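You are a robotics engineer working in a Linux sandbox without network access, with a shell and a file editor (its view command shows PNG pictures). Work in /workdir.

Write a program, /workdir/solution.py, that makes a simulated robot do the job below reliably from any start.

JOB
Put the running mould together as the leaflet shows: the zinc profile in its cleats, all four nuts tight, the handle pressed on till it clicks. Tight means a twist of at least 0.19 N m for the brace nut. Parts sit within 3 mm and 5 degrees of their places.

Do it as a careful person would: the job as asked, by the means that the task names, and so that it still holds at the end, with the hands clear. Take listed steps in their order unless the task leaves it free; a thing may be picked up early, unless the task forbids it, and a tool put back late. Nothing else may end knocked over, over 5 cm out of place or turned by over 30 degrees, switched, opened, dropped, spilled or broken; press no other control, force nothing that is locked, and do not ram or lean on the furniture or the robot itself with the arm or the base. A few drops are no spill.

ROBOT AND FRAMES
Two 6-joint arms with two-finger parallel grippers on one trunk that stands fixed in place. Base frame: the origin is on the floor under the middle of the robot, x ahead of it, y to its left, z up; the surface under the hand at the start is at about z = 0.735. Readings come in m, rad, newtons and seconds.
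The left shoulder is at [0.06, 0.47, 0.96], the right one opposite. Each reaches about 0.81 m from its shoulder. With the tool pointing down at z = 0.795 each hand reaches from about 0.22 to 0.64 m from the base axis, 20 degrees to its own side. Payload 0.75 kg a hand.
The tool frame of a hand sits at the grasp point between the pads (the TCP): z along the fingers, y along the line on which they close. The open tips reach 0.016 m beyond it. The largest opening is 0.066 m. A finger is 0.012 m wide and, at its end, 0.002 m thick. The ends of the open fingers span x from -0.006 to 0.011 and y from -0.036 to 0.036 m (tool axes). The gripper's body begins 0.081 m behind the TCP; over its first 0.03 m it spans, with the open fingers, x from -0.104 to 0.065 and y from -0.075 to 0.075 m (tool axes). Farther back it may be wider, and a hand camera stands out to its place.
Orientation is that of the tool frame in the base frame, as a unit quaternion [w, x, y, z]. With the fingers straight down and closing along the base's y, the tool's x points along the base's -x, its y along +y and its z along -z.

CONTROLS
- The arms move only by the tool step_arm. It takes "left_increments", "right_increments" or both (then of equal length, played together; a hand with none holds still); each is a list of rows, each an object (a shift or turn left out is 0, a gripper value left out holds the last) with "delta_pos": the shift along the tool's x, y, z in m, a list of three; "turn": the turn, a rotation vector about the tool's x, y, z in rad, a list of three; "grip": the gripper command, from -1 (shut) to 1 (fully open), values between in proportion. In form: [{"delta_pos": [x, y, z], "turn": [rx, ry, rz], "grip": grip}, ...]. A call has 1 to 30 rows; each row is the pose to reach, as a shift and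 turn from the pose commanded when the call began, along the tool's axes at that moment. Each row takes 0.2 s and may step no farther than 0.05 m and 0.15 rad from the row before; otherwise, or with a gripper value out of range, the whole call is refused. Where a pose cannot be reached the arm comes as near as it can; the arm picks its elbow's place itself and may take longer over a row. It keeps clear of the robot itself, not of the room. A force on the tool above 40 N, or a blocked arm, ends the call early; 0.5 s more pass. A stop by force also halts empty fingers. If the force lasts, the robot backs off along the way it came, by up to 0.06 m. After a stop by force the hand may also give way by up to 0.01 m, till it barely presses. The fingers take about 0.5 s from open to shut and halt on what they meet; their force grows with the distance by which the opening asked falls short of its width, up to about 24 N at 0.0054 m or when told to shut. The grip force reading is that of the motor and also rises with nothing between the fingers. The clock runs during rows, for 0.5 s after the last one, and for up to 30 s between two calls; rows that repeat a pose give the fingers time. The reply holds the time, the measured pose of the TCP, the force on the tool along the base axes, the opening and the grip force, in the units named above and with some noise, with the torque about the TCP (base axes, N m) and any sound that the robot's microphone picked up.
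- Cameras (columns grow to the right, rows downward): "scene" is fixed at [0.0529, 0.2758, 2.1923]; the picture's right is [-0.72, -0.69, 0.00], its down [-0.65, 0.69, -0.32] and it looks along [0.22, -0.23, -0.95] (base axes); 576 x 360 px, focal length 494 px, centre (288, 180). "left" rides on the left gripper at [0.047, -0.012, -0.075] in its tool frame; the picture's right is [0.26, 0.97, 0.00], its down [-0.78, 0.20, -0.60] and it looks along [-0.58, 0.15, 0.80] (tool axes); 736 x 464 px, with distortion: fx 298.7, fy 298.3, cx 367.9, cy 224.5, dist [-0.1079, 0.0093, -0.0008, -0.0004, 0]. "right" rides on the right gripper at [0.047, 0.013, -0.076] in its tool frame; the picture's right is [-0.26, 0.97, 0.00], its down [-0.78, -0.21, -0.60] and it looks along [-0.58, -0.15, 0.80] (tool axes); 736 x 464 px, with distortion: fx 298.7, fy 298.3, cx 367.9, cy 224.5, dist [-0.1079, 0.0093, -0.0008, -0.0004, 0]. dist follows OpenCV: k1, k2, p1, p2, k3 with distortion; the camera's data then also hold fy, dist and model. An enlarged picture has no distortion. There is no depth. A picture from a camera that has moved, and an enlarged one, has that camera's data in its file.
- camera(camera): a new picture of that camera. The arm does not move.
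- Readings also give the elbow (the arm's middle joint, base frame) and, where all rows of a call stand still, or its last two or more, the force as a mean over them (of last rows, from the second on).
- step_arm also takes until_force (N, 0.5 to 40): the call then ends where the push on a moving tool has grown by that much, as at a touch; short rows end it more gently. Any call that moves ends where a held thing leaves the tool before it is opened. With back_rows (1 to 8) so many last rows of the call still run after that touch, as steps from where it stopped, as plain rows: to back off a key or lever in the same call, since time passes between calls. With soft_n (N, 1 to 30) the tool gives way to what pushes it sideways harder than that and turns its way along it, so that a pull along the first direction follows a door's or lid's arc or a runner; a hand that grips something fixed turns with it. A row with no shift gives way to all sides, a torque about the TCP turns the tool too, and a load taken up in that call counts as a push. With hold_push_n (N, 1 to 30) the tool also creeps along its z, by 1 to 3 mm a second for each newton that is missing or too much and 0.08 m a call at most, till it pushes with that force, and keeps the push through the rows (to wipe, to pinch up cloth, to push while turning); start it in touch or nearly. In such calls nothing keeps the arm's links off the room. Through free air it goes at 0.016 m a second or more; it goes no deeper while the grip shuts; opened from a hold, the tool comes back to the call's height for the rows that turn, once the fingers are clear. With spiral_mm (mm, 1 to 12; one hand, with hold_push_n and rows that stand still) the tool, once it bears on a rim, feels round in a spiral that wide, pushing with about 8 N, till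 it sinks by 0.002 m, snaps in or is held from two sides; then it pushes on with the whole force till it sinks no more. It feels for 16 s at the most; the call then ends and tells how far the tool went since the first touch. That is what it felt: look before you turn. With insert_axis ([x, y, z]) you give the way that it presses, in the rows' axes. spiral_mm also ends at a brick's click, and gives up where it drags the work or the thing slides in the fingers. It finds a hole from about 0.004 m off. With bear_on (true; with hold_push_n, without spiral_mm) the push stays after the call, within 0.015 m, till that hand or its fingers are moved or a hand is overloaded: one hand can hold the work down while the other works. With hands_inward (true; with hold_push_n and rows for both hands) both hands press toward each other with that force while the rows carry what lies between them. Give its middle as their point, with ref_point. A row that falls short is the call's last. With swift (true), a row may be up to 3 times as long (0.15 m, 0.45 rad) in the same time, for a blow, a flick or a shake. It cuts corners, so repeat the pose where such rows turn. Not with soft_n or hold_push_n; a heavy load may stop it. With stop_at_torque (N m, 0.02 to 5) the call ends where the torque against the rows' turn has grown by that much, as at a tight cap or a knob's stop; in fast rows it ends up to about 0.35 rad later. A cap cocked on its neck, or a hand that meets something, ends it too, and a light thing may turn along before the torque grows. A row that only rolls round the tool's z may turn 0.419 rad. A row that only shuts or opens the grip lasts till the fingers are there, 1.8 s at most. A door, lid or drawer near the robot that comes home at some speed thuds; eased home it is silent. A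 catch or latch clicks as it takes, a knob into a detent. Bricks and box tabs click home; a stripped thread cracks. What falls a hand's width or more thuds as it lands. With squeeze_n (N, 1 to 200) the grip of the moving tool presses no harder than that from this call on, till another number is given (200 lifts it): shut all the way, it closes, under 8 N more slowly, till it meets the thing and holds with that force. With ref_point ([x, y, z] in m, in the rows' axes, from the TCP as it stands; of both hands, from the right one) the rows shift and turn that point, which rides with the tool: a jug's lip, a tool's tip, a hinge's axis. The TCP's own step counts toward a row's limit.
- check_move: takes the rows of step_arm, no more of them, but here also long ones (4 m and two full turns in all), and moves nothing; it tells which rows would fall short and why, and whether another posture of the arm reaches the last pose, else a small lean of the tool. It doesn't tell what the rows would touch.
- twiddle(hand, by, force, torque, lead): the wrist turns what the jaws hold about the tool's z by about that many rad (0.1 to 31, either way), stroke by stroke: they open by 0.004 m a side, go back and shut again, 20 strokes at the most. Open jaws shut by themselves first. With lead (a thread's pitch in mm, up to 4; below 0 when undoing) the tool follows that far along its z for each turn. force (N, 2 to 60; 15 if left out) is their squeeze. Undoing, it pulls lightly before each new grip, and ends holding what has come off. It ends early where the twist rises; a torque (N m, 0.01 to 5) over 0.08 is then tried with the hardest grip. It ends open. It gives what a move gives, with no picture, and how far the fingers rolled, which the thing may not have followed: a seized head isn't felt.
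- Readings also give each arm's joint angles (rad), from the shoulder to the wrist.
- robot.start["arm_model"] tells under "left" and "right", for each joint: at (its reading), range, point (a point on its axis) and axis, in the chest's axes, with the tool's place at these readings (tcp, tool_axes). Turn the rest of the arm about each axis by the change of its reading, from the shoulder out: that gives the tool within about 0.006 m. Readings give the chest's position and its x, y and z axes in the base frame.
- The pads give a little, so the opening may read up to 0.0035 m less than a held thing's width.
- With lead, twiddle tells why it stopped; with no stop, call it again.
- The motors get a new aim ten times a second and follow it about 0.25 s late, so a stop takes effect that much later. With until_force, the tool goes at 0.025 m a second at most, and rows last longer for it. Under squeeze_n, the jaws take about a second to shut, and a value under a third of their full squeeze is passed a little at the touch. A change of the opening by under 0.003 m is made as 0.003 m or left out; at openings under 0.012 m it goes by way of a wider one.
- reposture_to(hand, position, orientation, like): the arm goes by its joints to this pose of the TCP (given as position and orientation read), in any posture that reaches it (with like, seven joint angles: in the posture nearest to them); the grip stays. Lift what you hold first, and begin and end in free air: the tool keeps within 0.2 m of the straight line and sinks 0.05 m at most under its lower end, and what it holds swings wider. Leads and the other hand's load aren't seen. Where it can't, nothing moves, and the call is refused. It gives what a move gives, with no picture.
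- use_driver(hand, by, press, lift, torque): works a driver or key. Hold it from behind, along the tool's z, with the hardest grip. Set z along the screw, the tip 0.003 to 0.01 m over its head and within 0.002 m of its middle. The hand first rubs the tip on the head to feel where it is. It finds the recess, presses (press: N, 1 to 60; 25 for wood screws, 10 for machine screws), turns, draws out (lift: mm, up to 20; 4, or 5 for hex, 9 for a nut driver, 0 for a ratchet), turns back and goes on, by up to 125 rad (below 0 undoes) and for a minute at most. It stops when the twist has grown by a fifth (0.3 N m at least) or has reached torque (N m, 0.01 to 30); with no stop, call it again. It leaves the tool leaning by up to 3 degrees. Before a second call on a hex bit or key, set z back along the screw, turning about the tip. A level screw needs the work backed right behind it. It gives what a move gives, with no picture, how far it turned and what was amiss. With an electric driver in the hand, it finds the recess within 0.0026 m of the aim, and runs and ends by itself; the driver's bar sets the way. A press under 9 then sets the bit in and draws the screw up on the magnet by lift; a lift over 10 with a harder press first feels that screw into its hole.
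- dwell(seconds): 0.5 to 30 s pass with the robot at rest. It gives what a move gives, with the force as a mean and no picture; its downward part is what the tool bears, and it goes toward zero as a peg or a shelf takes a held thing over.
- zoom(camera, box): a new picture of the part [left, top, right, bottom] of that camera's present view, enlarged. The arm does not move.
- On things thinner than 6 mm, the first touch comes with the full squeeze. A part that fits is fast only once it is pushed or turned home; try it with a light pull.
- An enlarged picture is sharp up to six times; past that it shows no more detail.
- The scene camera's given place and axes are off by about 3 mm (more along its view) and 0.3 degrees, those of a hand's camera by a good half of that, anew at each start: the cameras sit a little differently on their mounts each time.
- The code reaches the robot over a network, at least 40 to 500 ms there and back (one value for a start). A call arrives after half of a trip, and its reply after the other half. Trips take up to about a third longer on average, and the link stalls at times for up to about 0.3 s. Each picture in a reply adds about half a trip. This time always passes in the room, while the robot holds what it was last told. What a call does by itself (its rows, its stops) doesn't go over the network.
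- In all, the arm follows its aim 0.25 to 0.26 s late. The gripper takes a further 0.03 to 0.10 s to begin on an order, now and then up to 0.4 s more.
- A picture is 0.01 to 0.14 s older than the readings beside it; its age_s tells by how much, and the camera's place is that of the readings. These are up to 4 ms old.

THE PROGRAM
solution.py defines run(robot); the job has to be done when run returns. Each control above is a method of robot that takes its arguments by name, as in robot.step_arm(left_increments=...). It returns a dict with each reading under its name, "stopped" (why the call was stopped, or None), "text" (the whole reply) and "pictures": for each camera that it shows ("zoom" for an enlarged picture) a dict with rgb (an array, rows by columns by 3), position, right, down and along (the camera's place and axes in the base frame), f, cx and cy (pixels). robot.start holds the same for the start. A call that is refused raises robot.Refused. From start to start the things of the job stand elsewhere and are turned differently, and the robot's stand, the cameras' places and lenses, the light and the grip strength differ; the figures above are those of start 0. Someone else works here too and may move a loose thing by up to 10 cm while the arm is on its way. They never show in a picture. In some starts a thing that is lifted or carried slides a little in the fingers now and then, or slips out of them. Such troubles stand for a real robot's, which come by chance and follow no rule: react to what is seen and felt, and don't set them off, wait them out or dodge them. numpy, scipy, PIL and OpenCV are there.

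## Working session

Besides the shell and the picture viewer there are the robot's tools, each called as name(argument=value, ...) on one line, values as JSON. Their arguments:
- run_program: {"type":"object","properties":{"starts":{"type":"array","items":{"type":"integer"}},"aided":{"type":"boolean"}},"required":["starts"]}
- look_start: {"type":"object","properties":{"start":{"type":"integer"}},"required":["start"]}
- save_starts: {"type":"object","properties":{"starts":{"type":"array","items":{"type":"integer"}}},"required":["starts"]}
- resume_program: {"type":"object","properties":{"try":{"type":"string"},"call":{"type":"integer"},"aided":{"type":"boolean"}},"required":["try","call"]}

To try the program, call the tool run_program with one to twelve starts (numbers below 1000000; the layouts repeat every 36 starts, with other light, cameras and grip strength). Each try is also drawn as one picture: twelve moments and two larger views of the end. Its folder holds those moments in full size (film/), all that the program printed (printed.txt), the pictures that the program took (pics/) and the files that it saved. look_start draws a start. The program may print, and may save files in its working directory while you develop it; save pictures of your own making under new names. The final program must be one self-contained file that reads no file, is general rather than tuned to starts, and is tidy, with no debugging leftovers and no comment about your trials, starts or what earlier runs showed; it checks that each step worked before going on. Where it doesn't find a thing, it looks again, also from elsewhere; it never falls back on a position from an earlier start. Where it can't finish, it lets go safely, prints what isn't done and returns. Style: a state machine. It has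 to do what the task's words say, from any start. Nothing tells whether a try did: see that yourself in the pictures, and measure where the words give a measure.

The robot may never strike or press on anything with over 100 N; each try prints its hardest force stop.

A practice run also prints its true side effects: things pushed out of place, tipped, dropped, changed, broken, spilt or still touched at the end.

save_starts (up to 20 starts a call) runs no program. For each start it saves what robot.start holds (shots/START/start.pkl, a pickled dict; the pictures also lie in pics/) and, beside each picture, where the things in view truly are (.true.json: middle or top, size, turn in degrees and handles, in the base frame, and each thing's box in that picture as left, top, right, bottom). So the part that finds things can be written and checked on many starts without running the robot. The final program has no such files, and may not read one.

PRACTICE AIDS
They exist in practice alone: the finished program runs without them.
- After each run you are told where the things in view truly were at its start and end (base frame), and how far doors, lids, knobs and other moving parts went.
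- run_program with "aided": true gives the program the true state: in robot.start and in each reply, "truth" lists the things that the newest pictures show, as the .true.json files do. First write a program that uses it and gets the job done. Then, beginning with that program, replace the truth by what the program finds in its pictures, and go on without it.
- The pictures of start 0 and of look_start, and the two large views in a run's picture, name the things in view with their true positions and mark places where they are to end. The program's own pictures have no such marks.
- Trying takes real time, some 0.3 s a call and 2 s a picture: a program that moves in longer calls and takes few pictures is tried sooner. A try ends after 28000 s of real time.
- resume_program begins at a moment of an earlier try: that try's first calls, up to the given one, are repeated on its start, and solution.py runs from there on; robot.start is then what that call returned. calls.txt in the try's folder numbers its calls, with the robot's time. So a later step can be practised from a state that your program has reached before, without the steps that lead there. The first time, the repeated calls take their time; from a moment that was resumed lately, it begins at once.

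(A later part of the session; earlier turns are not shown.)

run_program(starts=[69,41,54,60,71,44,64,70,38,67], aided=true)

```text
start 69: the program ran to its end; ended at 345 s after 152 calls; force stops 0; side effects: none; picture: runs/030_start69/film.png
truly, at the start (base frame, m): stock middle [0.586, -0.41, 0.797], turned -90.0 degrees; zinc profile middle [0.506, -0.385, 0.795], turned -90.0 degrees; pillar middle [0.411, 0.038, 0.774], turned 41.0 degrees; long brace middle [0.595, 0.21, 0.757], turned -89.0 degrees; pillar middle [0.419, 0.306, 0.774], turned -12.0 degrees; short brace middle [0.535, 0.21, 0.757], turned -92.0 degrees; brace nut middle [0.689, 0.189, 0.747], turned -151.0 degrees; brace nut middle [0.34, 0.186, 0.752], turned -108.0 degrees; brace nut middle [0.541, -0.407, 0.752], turned -3.0 degrees; brace nut middle [0.456, -0.155, 0.752], turned 57.0 degrees; red handle middle [0.486, -0.256, 0.758], turned -82.0 degrees; running mould work board middle [0.5, -0.09, 0.749], turned -90.0 degrees; slipper middle [0.495, -0.02, 0.797], turned -90.0 degrees
truly, at the end (base frame, m): stock middle [0.586, -0.41, 0.797], turned -90.0 degrees; zinc profile middle [0.506, -0.385, 0.795], turned -90.0 degrees; pillar middle [0.411, 0.038, 0.774], turned 41.0 degrees; long brace middle [0.595, 0.21, 0.757], turned -89.0 degrees; pillar middle [0.419, 0.306, 0.774], turned -12.0 degrees; short brace middle [0.535, 0.21, 0.757], turned -92.0 degrees; brace nut middle [0.689, 0.189, 0.747], turned -151.0 degrees; brace nut middle [0.34, 0.186, 0.752], turned -108.0 degrees; brace nut middle [0.541, -0.407, 0.752], turned -3.0 degrees; brace nut middle [0.463, -0.52, 0.752], turned -122.0 degrees; red handle middle [0.443,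 -0.463, 0.764], turned -153.0 degrees
Setback in pick: the nut is not where it was
There is no way to get on with the stock in the slipper's groove
Not done: the stock in the slipper's groove

start 41: the program ran to its end; ended at 2292 s after 1647 calls; force stops 0; side effects: none; picture: runs/030_start41/film.png
truly, at the start (base frame, m): stock middle [0.636, -0.21, 0.797], turned -90.0 degrees; zinc profile middle [0.556, -0.185, 0.795], turned -90.0 degrees; pillar middle [0.43, 0.286, 0.774], turned 123.0 degrees; long brace middle [0.645, 0.41, 0.757], turned -89.0 degrees; pillar middle [0.532, 0.276, 0.774], turned -36.0 degrees; short brace middle [0.585, 0.41, 0.757], turned -92.0 degrees; brace nut middle [0.361, 0.225, 0.747], turned -154.0 degrees; brace nut middle [0.478, 0.503, 0.752], turned 39.0 degrees; brace nut middle [0.517, -0.105, 0.752], turned 58.0 degrees; brace nut middle [0.675, -0.151, 0.752], turned 92.0 degrees; red handle middle [0.456, -0.145, 0.758], turned -105.0 degrees; slipper middle [0.545, 0.18, 0.797], turned -90.0 degrees; running mould work board middle [0.55, 0.11, 0.749], turned -90.0 degrees
truly, at the end (base frame, m): stock middle [0.485, 0.138, 0.797], turned -124.0 degrees; zinc profile middle [0.463, 0.117, 0.8], turned -124.0 degrees; pillar middle [0.612, 0.139, 0.799], turned -99.0 degrees; long brace middle [0.443, 0.157, 0.834], turned 89.0 degrees; pillar middle [0.444, 0.25, 0.799], turned -69.0 degrees; short brace middle [0.543, 0.124, 0.834], turned 12.0 degrees; brace nut middle [0.444, 0.25, 0.847], turned -47.0 degrees; brace nut middle [0.611, 0.139, 0.847], turned 55.0 degrees; brace nut middle [0.472, 0.111, 0.847], turned 153.0 degrees; brace nut middle [0.44, 0.063, 0.847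], turned 84.0 degrees; red handle middle [0.53, 0.198, 0.85], turned 134.0 degrees
The running mould is together.

start 54: the program ran to its end; ended at 2415 s after 1684 calls; force stops 0; side effects: none; picture: runs/030_start54/film.png
truly, at the start (base frame, m): stock middle [0.536, -0.41, 0.797], turned -90.0 degrees; zinc profile middle [0.456, -0.385, 0.795], turned -90.0 degrees; pillar middle [0.34, 0.129, 0.774], turned 80.0 degrees; long brace middle [0.545, 0.21, 0.757], turned -89.0 degrees; pillar middle [0.499, -0.134, 0.774], turned -26.0 degrees; short brace middle [0.485, 0.21, 0.757], turned -92.0 degrees; brace nut middle [0.623, 0.148, 0.752], turned -40.0 degrees; brace nut middle [0.281, 0.08, 0.752], turned 46.0 degrees; brace nut middle [0.484, -0.247, 0.752], turned 28.0 degrees; brace nut middle [0.645, -0.353, 0.747], turned 98.0 degrees; red handle middle [0.398, -0.27, 0.758], turned 58.0 degrees; slipper middle [0.445, -0.02, 0.797], turned -90.0 degrees; running mould work board middle [0.45, -0.09, 0.749], turned -90.0 degrees
truly, at the end (base frame, m): stock middle [0.383, -0.148, 0.797], turned -88.0 degrees; zinc profile middle [0.377, -0.177, 0.8], turned -88.0 degrees; pillar middle [0.482, -0.073, 0.798], turned 158.0 degrees; long brace middle [0.338, -0.159, 0.834], turned 124.0 degrees; pillar middle [0.284, -0.081, 0.798], turned 51.0 degrees; short brace middle [0.434, -0.125, 0.834], turned -132.0 degrees; brace nut middle [0.624, 0.148, 0.752], turned -40.0 degrees; brace nut middle [0.483, -0.073, 0.847], turned 106.0 degrees; brace nut middle [0.284, -0.081, 0.847], turned -44.0 degrees; brace nut middle [0.364, -0.172, 0.847], turned -160.0 degrees; red handle middle [0.332, -0.416, 0.764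], turned -8.0 degrees
Setback in pick: the fingers did not get hold of the nut
Setback in tighten: the fingers did not get hold of the nut
Setback in tighten: the fingers did not get hold of the nut
Setback in tighten: the fingers did not get hold of the nut
Setback in tighten: the fingers did not get hold of the nut
Setback in tighten: the fingers did not get hold of the nut
Setback in tighten: the fingers did not get hold of the nut
Setback in tighten: the fingers did not get hold of the nut
Setback in tighten: the fingers did not get hold of the nut
Setback in tighten: the fingers did not get hold of the nut
Setback in tighten: the fingers did not get hold of the nut
Setback in tighten: the fingers did not get hold of the nut
Setback in tighten: the fingers did not get hold of the nut
Setback in tighten: the fingers did not get hold of the nut
Setback in tighten: the fingers did not get hold of the nut
Setback in tighten: the fingers did not get hold of the nut
There is no way to get on with a tight nut on the middle stud
Not done: a tight nut on the middle stud

start 60: the program ran to its end; ended at 1882 s after 1316 calls; force stops 0; side effects: none; picture: runs/030_start60/film.png
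truly, at the start (base frame, m): stock middle [0.436, -0.31, 0.797], turned -90.0 degrees; zinc profile middle [0.356, -0.285, 0.795], turned -90.0 degrees; pillar middle [0.309, 0.459, 0.774], turned -72.0 degrees; long brace middle [0.445, 0.31, 0.757], turned -89.0 degrees; pillar middle [0.496, 0.311, 0.774], turned -131.0 degrees; short brace middle [0.385, 0.31, 0.757], turned -92.0 degrees; brace nut middle [0.238, 0.188, 0.752], turned 125.0 degrees; brace nut middle [0.324, 0.177, 0.752], turned 116.0 degrees; brace nut middle [0.31, -0.308, 0.752], turned -35.0 degrees; brace nut middle [0.2, -0.224, 0.752], turned -57.0 degrees; red handle middle [0.314, -0.153, 0.758], turned -134.0 degrees; running mould work board middle [0.35, 0.01, 0.749], turned -90.0 degrees; slipper middle [0.345, 0.08, 0.797], turned -90.0 degrees; leaflet middle [0.709, 0.098, 0.868], turned -93.0 degrees
truly, at the end (base frame, m): stock middle [0.322, 0.009, 0.797], turned -93.0 degrees; zinc profile middle [0.313, -0.02, 0.8], turned -93.0 degrees; pillar middle [0.43, 0.073, 0.799], turned -145.0 degrees; long brace middle [0.275, 0.002, 0.834], turned -61.0 degrees; pillar middle [0.231, 0.085, 0.799], turned -145.0 degrees; short brace middle [0.376, 0.025, 0.834], turned -138.0 degrees; brace nut middle [0.43, 0.072, 0.847], turned 52.0 degrees; brace nut middle [0.231, 0.084, 0.847], turned 88.0 degrees; brace nut middle [0.324, -0.021, 0.847], turned 48.0 degrees; brace nut middle [0.321, -0.079, 0.847], turned 148.0 degrees; red handle middle [0.33, 0.084, 0.85], turned -178.0 degrees
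Not confirmed in the last look: a tight nut on the end stud
The running mould is together.

start 71: the program ran to its end; ended at 783 s after 314 calls; force stops 0; side effects: none; picture: runs/030_start71/film.png
truly, at the start (base frame, m): stock middle [0.586, -0.36, 0.797], turned -90.0 degrees; zinc profile middle [0.506, -0.335, 0.795], turned -90.0 degrees; pillar middle [0.408, 0.313, 0.774], turned 38.0 degrees; long brace middle [0.595, 0.26, 0.757], turned -89.0 degrees; pillar middle [0.346, 0.179, 0.774], turned 12.0 degrees; short brace middle [0.535, 0.26, 0.757], turned -92.0 degrees; brace nut middle [0.33, 0.059, 0.752], turned -116.0 degrees; brace nut middle [0.696, 0.24, 0.747], turned 94.0 degrees; brace nut middle [0.539, -0.315, 0.752], turned -54.0 degrees; brace nut middle [0.459, -0.122, 0.752], turned 49.0 degrees; red handle middle [0.605, -0.212, 0.758], turned 38.0 degrees; running mould work board middle [0.5, -0.04, 0.749], turned -90.0 degrees; slipper middle [0.495, 0.03, 0.797], turned -90.0 degrees
truly, at the end (base frame, m): stock middle [0.551, -0.361, 0.777], turned -89.0 degrees; zinc profile middle [0.503, -0.335, 0.795], turned -90.0 degrees; pillar middle [0.408, 0.313, 0.774], turned 38.0 degrees; long brace middle [0.595, 0.26, 0.757], turned -89.0 degrees; pillar middle [0.341, 0.31, 0.774], turned -23.0 degrees; short brace middle [0.535, 0.26, 0.757], turned -92.0 degrees; brace nut middle [0.381, 0.39, 0.752], turned -110.0 degrees; brace nut middle [0.696, 0.24, 0.747], turned 94.0 degrees; brace nut middle [0.502, -0.45, 0.752], turned -107.0 degrees; red handle middle [0.605, -0.212, 0.758], turned 38.0 degrees
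Setback in fit: the stock slipped out of the fingers
Not found: the stock
Not done: the stock in the slipper's groove

start 44: the program ran to its end; ended at 1763 s after 1499 calls; force stops 0; side effects: none; picture: runs/030_start44/film.png
truly, at the start (base frame, m): stock middle [0.486, -0.36, 0.797], turned -90.0 degrees; zinc profile middle [0.406, -0.335, 0.795], turned -90.0 degrees; pillar middle [0.229, 0.331, 0.774], turned -166.0 degrees; long brace middle [0.495, 0.26, 0.757], turned -89.0 degrees; pillar middle [0.623, 0.205, 0.745], turned 87.0 degrees; short brace middle [0.435, 0.26, 0.757], turned -92.0 degrees; brace nut middle [0.52, 0.105, 0.752], turned 162.0 degrees; brace nut middle [0.353, 0.385, 0.752], turned -63.0 degrees; brace nut middle [0.368, -0.224, 0.752], turned -46.0 degrees; brace nut middle [0.27, -0.181, 0.752], turned 18.0 degrees; red handle middle [0.449, -0.172, 0.758], turned 20.0 degrees; slipper middle [0.395, 0.03, 0.797], turned -90.0 degrees; running mould work board middle [0.4, -0.04, 0.749], turned -90.0 degrees
truly, at the end (base frame, m): stock middle [0.325, 0.029, 0.797], turned -93.0 degrees; zinc profile middle [0.317, -0.001, 0.8], turned -93.0 degrees; pillar middle [0.434, 0.092, 0.799], turned 163.0 degrees; long brace middle [0.28, 0.022, 0.834], turned -62.0 degrees; pillar middle [0.235, 0.105, 0.799], turned -133.0 degrees; short brace middle [0.38, 0.044, 0.834], turned 41.0 degrees; brace nut middle [0.324, -0.059, 0.847], turned 95.0 degrees; brace nut middle [0.434, 0.092, 0.847], turned 111.0 degrees; brace nut middle [0.234, 0.104, 0.847], turned 24.0 degrees; brace nut middle [0.328, -0.001, 0.847], turned -78.0 degrees; red handle middle [0.334, 0.103, 0.85], turned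 135.0 degrees
The running mould is together.

start 64: the program ran to its end; ended at 1941 s after 1411 calls; force stops 0; side effects: none; picture: runs/030_start64/film.png
truly, at the start (base frame, m): stock middle [0.486, -0.21, 0.797], turned -90.0 degrees; zinc profile middle [0.406, -0.185, 0.795], turned -90.0 degrees; pillar middle [0.317, 0.306, 0.774], turned 120.0 degrees; long brace middle [0.495, 0.41, 0.757], turned -89.0 degrees; pillar middle [0.629, 0.431, 0.745], turned 90.0 degrees; short brace middle [0.435, 0.41, 0.757], turned -92.0 degrees; brace nut middle [0.251, 0.549, 0.752], turned -113.0 degrees; brace nut middle [0.248, 0.352, 0.752], turned -175.0 degrees; brace nut middle [0.31, -0.15, 0.752], turned -23.0 degrees; brace nut middle [0.222, -0.101, 0.752], turned 177.0 degrees; red handle middle [0.39, -0.041, 0.758], turned -14.0 degrees; running mould work board middle [0.4, 0.11, 0.749], turned -90.0 degrees; slipper middle [0.395, 0.18, 0.797], turned -90.0 degrees
truly, at the end (base frame, m): stock middle [0.329, 0.016, 0.797], turned -92.0 degrees; zinc profile middle [0.323, -0.014, 0.8], turned -91.0 degrees; pillar middle [0.434, 0.084, 0.799], turned -50.0 degrees; long brace middle [0.284, 0.007, 0.834], turned 120.0 degrees; pillar middle [0.236, 0.088, 0.799], turned 140.0 degrees; short brace middle [0.383, 0.034, 0.834], turned 44.0 degrees; brace nut middle [0.235, 0.088, 0.847], turned 107.0 degrees; brace nut middle [0.435, 0.083, 0.847], turned 6.0 degrees; brace nut middle [0.331, -0.072, 0.847], turned -164.0 degrees; brace nut middle [0.333, -0.014, 0.847], turned 60.0 degrees; red handle middle [0.335, 0.091, 0.85], turned -81.0 degrees
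Setback in pick: the nut is not where it was
The running mould is together.

start 70: the program ran to its end; ended at 1763 s after 1322 calls; force stops 0; side effects: none; picture: runs/030_start70/film.png
truly, at the start (base frame, m): stock middle [0.436, -0.31, 0.797], turned -90.0 degrees; zinc profile middle [0.356, -0.285, 0.795], turned -90.0 degrees; pillar middle [0.239, 0.23, 0.774], turned -23.0 degrees; long brace middle [0.445, 0.31, 0.757], turned -89.0 degrees; pillar middle [0.277, 0.377, 0.774], turned -170.0 degrees; short brace middle [0.385, 0.31, 0.757], turned -92.0 degrees; brace nut middle [0.522, 0.369, 0.752], turned -37.0 degrees; brace nut middle [0.529, 0.314, 0.752], turned -122.0 degrees; brace nut middle [0.307, -0.332, 0.752], turned 135.0 degrees; brace nut middle [0.209, -0.323, 0.752], turned -41.0 degrees; red handle middle [0.268, -0.148, 0.758], turned -69.0 degrees; slipper middle [0.345, 0.08, 0.797], turned -90.0 degrees; running mould work board middle [0.35, 0.01, 0.749], turned -90.0 degrees; leaflet middle [0.692, 0.018, 0.868], turned -89.0 degrees
truly, at the end (base frame, m): stock middle [0.312, 0.009, 0.797], turned -92.0 degrees; zinc profile middle [0.304, -0.02, 0.8], turned -92.0 degrees; pillar middle [0.219, 0.083, 0.799], turned -150.0 degrees; long brace middle [0.266, 0.001, 0.834], turned 120.0 degrees; pillar middle [0.418, 0.073, 0.799], turned 72.0 degrees; short brace middle [0.366, 0.026, 0.834], turned -138.0 degrees; brace nut middle [0.418, 0.074, 0.847], turned 14.0 degrees; brace nut middle [0.219, 0.083, 0.847], turned -153.0 degrees; brace nut middle [0.315, -0.021, 0.847], turned 149.0 degrees; brace nut middle [0.312, -0.079, 0.847], turned 169.0 degrees; red handle middle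 [0.319, 0.084, 0.85], turned 110.0 degrees
Setback in press: the handle is not pressed home
The running mould is together.

start 38: the program ran to its end; ended at 2241 s after 1388 calls; force stops 0; side effects: none; picture: runs/030_start38/film.png
truly, at the start (base frame, m): stock middle [0.486, -0.21, 0.797], turned -90.0 degrees; zinc profile middle [0.406, -0.185, 0.795], turned -90.0 degrees; pillar middle [0.288, 0.243, 0.774], turned -34.0 degrees; long brace middle [0.495, 0.41, 0.757], turned -89.0 degrees; pillar middle [0.545, 0.383, 0.774], turned -79.0 degrees; short brace middle [0.435, 0.41, 0.757], turned -92.0 degrees; brace nut middle [0.233, 0.231, 0.752], turned 64.0 degrees; brace nut middle [0.261, 0.086, 0.752], turned 92.0 degrees; brace nut middle [0.316, -0.096, 0.752], turned 157.0 degrees; brace nut middle [0.324, -0.018, 0.752], turned 97.0 degrees; red handle middle [0.404, -0.055, 0.758], turned 170.0 degrees; running mould work board middle [0.4, 0.11, 0.749], turned -90.0 degrees; slipper middle [0.395, 0.18, 0.797], turned -90.0 degrees
truly, at the end (base frame, m): stock middle [0.327, 0.005, 0.797], turned -92.0 degrees; zinc profile middle [0.319, -0.025, 0.8], turned -92.0 degrees; pillar middle [0.233, 0.078, 0.799], turned -36.0 degrees; long brace middle [0.281, -0.003, 0.834], turned 120.0 degrees; pillar middle [0.432, 0.072, 0.799], turned 49.0 degrees; short brace middle [0.381, 0.023, 0.834], turned -136.0 degrees; brace nut middle [0.329, -0.083, 0.847], turned 123.0 degrees; brace nut middle [0.433, 0.071, 0.847], turned -61.0 degrees; brace nut middle [0.33, -0.025, 0.847], turned 43.0 degrees; brace nut middle [0.233, 0.078, 0.847], turned 73.0 degrees; red handle middle [0.333, 0.08, 0.85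], turned 133.0 degrees
Setback in pick: the fingers did not get hold of the nut
The running mould is together.

start 67: the program ran to its end; ended at 2149 s after 1504 calls; force stops 0; side effects: none; picture: runs/030_start67/film.png
truly, at the start (base frame, m): stock middle [0.586, -0.31, 0.797], turned -90.0 degrees; zinc profile middle [0.506, -0.285, 0.795], turned -90.0 degrees; pillar middle [0.358, 0.227, 0.774], turned 103.0 degrees; long brace middle [0.595, 0.31, 0.757], turned -89.0 degrees; pillar middle [0.369, 0.021, 0.774], turned 28.0 degrees; short brace middle [0.535, 0.31, 0.757], turned -92.0 degrees; brace nut middle [0.312, 0.145, 0.747], turned 144.0 degrees; brace nut middle [0.421, 0.194, 0.752], turned -7.0 degrees; brace nut middle [0.466, -0.129, 0.752], turned 147.0 degrees; brace nut middle [0.447, -0.429, 0.752], turned -17.0 degrees; red handle middle [0.396, -0.132, 0.758], turned -132.0 degrees; slipper middle [0.495, 0.08, 0.797], turned -90.0 degrees; running mould work board middle [0.5, 0.01, 0.749], turned -90.0 degrees
truly, at the end (base frame, m): stock middle [0.411, -0.019, 0.797], turned -92.0 degrees; zinc profile middle [0.403, -0.049, 0.8], turned -92.0 degrees; pillar middle [0.517, 0.046, 0.799], turned 154.0 degrees; long brace middle [0.365, -0.027, 0.834], turned -60.0 degrees; pillar middle [0.318, 0.054, 0.799], turned -96.0 degrees; short brace middle [0.464, -0.002, 0.834], turned 43.0 degrees; brace nut middle [0.317, 0.055, 0.847], turned -62.0 degrees; brace nut middle [0.517, 0.046, 0.847], turned 56.0 degrees; brace nut middle [0.412, -0.107, 0.847], turned 124.0 degrees; brace nut middle [0.414, -0.049, 0.847], turned 63.0 degrees; red handle middle [0.417, 0.055, 0.85], turned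 102.0 degrees
The running mould is together.
```

```bash
cd /workdir && ls && wc -l src/* && ls runs | tail -20
```

```text
build.sh
d1.txt
d2.txt
data.pkl
dev
dry.py
dv.py
ed.py
errfit.py
exp
fing.py
fit0.pkl
geofit.pkl
geofit.py
kfit.py
lg.sh
m.png
mont.py
mv.py
pf.py
pics
rect.py
rp.py
runs
shapefit.py
shots
sim.py
small.pkl
smoke.py
solution.py
src
src_028
src_old3
src_old4
start0
t.py
t2.py
t3.py
tab.py
   100 src/a_base.py
   139 src/b_shapes.py
   165 src/c_picture.py
   211 src/d_scene.py
   269 src/e_arm.py
   152 src/f_space.py
   319 src/g_eyes.py
   476 src/h_plans.py
   389 src/i_hands.py
   265 src/j_job.py
  2485 total
026_start6
027_start1
028_start12
028_start18
028_start24
028_start27
028_start3
028_start32
028_start33
028_start5
030_start38
030_start41
030_start44
030_start54
030_start60
030_start64
030_start67
030_start69
030_start70
030_start71
```

```bash
cd /workdir && cat src/j_job*
```

```text
# ---------------------------------------------------------------- the job

def kit_scene():
    scene = Scene()
    for name, kind, shape, count in (
            ('board', 'board', board_shape(), 1), ('leaflet', 'leaflet', leaflet_shape(), 1),
            ('slipper', 'slipper', slipper_shape(), 1), ('stock', 'stock', stock_shape(), 1),
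            ('zinc', 'zinc', zinc_shape(), 1), ('long brace', 'brace', brace_shape(93.5), 1),
            ('short brace', 'brace', brace_shape(70.7), 1), ('pillar', 'pillar', pillar_shape(), 2),
            ('nut', 'nut', nut_shape(), 4), ('handle', 'handle', handle_shape(), 1)):
        for _ in range(count):
            scene.add(name, kind, shape)
    return scene


class Job:
    """The state machine. Each state is a method that gives the next one; a failure leads to 'recover'."""

    SETBACKS = 18
    STROKES = 22

    def __init__(self, robot):
        self.scene = kit_scene()
        self.rig = Rig(robot, self.scene)
        self.space = Space(self.rig, self.scene)
        self.eyes = Eyes(self.rig, self.scene, self.space)
        self.planner = Planner(self.rig, self.scene, self.space, self.eyes)
        self.hands = Hands(self.rig, self.scene, self.space, self.eyes)
        self.steps, self.done = leaflet_steps(), []
        self.plan = self.fitting = None
        self.setbacks, self.failures, self.searches = 0, 0, 0
        self.eyes.lay_out_kit()

    def run(self):
        state = self.choose
        while state:
            try:
                state = state()
            except (Failed, self.rig.robot.Refused) as trouble:
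                print('Setback in %s: %s' % (state.__name__, trouble))
                self.setbacks += 1
                self.failures += 1
                if self.setbacks < self.SETBACKS:
                    state = self.recover
                else:
                    state = self.give_up if self.setbacks < self.SETBACKS + 3 else self.report

    # ------------------------------------------------------------ finding the parts

    def survey(self):
        eyes, leaflet = self.eyes, self.scene.named('leaflet')
        if self.setbacks:
            self.space.park()
        for arm in self.rig.arms:
            arm.forget()
        eyes.find_board()
        pictures = eyes.survey()
        eyes.slide_to_fit(leaflet, pictures, eyes.board.world @ shift((0.26, 0, -9 * MM)), 0.12, 15 * DEG)
        for part in self.planner.loose():
            if not part.held and not any((self.scene.fit(picture, part) or 0) >= SEEN for picture in pictures):
                part.lose()
        unseen = eyes.search(pictures)
        for _ in range(6):
            if eyes.missing() and len(unseen):
                crowded = np.argmax([np.sum(norm(unseen - point) < 0.04) for point in unseen[::10]])
                point = unseen[::10][crowded]
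                unseen = unseen[norm(unseen - point) > 0.08]
                eyes.search(eyes.look_around(point, 0.25, ((10, 40), (35, -30))))
        return self.choose

    def search(self):
        """Looks for what is missing: first around where it was last, then everywhere, from new sides each time."""
        eyes = self.eyes
        self.searches += 1
        for part in eyes.missing():
            if not part.known and part.local[2, 3] > 0:
                point = np.r_[part.centre[:2], BOARD_TOP]
                eyes.search(eyes.look_around(point, 0.33, ((15, 25), (35, -35), (35, 70))))
        if eyes.missing():
            eyes.search(eyes.survey(40 * (-1) ** self.searches * self.searches ** 0.5))
        return self.choose

    # ------------------------------------------------------------ moving the parts

    def choose(self):
        planner, fitting = self.planner, self.fitting
        if not planner.board.known:
            return self.survey
        if not self.steps:
            return self.inspect
        if fitting and not fitting.part.step and planner.slipper.known:
            return self.check
        missing, step = self.eyes.missing(), self.steps[0]
        needed = not planner.slipper.known or not (fitting or any(part.name == step.part for part in planner.loose()))
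        if missing and self.searches < (3 if needed else 1):
            return self.search
        if needed:
            print('Not found: the %s' % (step.part if planner.slipper.known else 'slipper'))
            return self.give_up
        if self.failures >= 3:
            planner.barred.append((step, planner.slipper.place))
            self.failures = 0
        held = next((arm.load for arm in self.rig.arms if arm.load), None)
        self.plan = planner.onward(held, self.steps) if held else planner.next_move(self.steps, bool(fitting))
        if not self.plan:
            print('There is no way to get on with %s' % step.name)
            return self.give_up
        if self.plan is FASTEN:
            return self.tighten if step.part == 'nut' else self.press
        if held:
            return self.fit if self.plan.purpose == 'fit' else self.set_down
        return self.slide if self.plan.purpose == 'slide' else self.pick

    def pick(self):
        plan = self.plan
        self.space.park(but=plan.arm)
        self.hands.pick(plan)
        self.plan = (self.planner.fitting(plan.part, self.steps[0]) if plan.purpose == 'fit' else
                     self.planner.carriage(plan.part, plan.goal[None], 0.025, 'ferry'))
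        if not self.plan:
            raise Failed('the %s sits badly in the fingers' % plan.part.name)
        return self.fit if plan.purpose == 'fit' else self.set_down

    def set_down(self):
        self.space.park(but=self.plan.arm)
        if self.plan.purpose == 'back':
            fitting = Fitting(self.hands, self.plan, ZINC_BACK)
            fitting.approach()
            fitting.insert()
            fitting.release()
            fitting.rest([fitting.spotter, fitting.arm])
        else:
            self.hands.set_down(self.plan)
        return self.choose

    def slide(self):
        self.space.park(but=self.plan.arm)
        self.hands.slide(self.plan)
        return self.choose

    def fit(self):
        self.space.park(but=self.plan.arm)
        fitting = Fitting(self.hands, self.plan, self.steps[0])
        fitting.approach()
        self.fitting = fitting
        fitting.insert()
        fitting.release()
        return self.check

    # ------------------------------------------------------------ making sure, and making fast

    def check(self):
        """Makes sure that the part has come to rest on its seat."""
        fitting, step = self.fitting, self.steps[0]
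        height = fitting.rest([fitting.spotter, fitting.arm])
        views = self.eyes.views(fitting.mouth, 0.22, ((45, 30), (55, -30)))
        while height is None and (arm := next(views, None)):
            height = fitting.rest([arm])
        if height is None:
            self.fitting = None
            raise Failed('the %s is not on its seat' % step.part)
        fitting.part.step = step
        return self.choose if step.part in ('nut', 'handle') or height > 2 * MM else self.tick

    def tighten(self):
        nut = self.fitting.part
        arm, T, hold = self.planner.upright(nut.centre + 0.0115 * Z, 0.04, [], steadied=True)
        self.space.park(but=arm)
        tightening = Tightening(self.fitting, arm)
        tightening.start(T, hold)
        if not any(tightening.stroke() for _ in range(self.STROKES)):
            raise Failed('the nut does not run down')
        self.hands.let_go(arm, 0.035)
        tightening.observe()
        if hold:
            self.hands.let_go(hold.arm)
        if self.fitting.turned < tightening.LEAST_RUN:
            raise Failed('the nut binds above the brace')
        return self.tick

    def press(self):
        fitting, part = self.fitting, self.fitting.part
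        point = np.array(PRESS_POINTS[part.kind]) * MM
        arm, T, _ = self.planner.upright(carry(part.world, point) + TIPS[2] * Z, 0, self.space.obstacles([part]))

        def touching():
            return pose(T[:3, :3], carry(part.world, point) - T[:3, :3] @ TIPS)

        self.space.park(but=arm)
        self.hands.hover(arm, touching(), 0.035, 0)
        fitting.arm, fitting.spotter = arm, self.eyes.watch_from_side(arm, fitting.mouth, [arm.joints_for(T)])
        fitting.shake_mould(2)
        self.hands.check_mould([fitting.spotter, arm])
        self.hands.press(arm, touching, (15, 22, 30) if part.kind == 'handle' else (8,))
        arm.grip(OPEN)
        height = fitting.rest([fitting.spotter, arm])
        if height is None or height > 2 * MM or (part.kind == 'handle' and not fitting.clicked):
            raise Failed('the %s is not pressed home' % part.name)
        return self.tick

    def tick(self):
        print('Done: %s' % self.steps[0].name)
        self.done.append(self.fitting)
        self.steps, self.fitting = self.steps[1:], None
        self.failures = self.searches = 0
        return self.choose

    def inspect(self):
        """A last look at the whole mould from several sides."""
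        slipper = self.planner.slipper
        slipper.loosen(2 * FLAT)
        for fitting in self.done:
            fitting.part.loosen(sigmas(0.7, 0.5))
        point = carry(slipper.world, np.array([0, -60, 60]) * MM)
        looks = [self.eyes.look(arm) for arm in self.eyes.views(point, 0.25, ((50, 15), (35, -40), (35, 60)))]
        for fitting in (fitting for fitting in self.done if fitting.part.kind in ('zinc', 'nut', 'handle')):
            seen = any((shares.get(fitting.part) or 0) >= SEEN for _, shares in looks)
            if not seen or norm(fitting.misses()).max() > 3 * MM:
                print('Not confirmed in the last look: %s' % fitting.step.name)
        self.space.park()
        return self.report

    # ------------------------------------------------------------ when something has gone wrong

    def free_hands(self):
        """Lets go of all that is not being carried, and lifts the hands that are down among the parts."""
        for arm in self.rig.arms:
            if not arm.load and arm.width < OPEN - 13 * MM:
                arm.grip(arm.width + 13 * MM)
            if arm.tool[2, 3] < BOARD_TOP + 0.16:
                arm.rise(0.05)

    def recover(self):
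        fitting = self.fitting
        if fitting and fitting.part.held and fitting.height() < fitting.step.lead - fitting.step.bite:
            fitting.release()
        self.free_hands()
        self.searches = 0
        if fitting:
            fitting.part.step = None
            self.fitting = None if fitting.part.held else fitting
        return self.choose

    def give_up(self):
        """Sets down what is still in the hands, and takes them out of the way."""
        self.free_hands()
        for arm in self.rig.arms:
            if arm.load:
                self.plan = self.planner.put_away(arm.load, self.steps)
                if self.plan:
                    self.set_down()
        self.space.park()
        return self.report

    def report(self):
        for step in self.steps:
            print('Not done: %s' % step.name)
        if not self.steps:
            print('The running mould is together.')


def run(robot):
    Job(robot).run()
```

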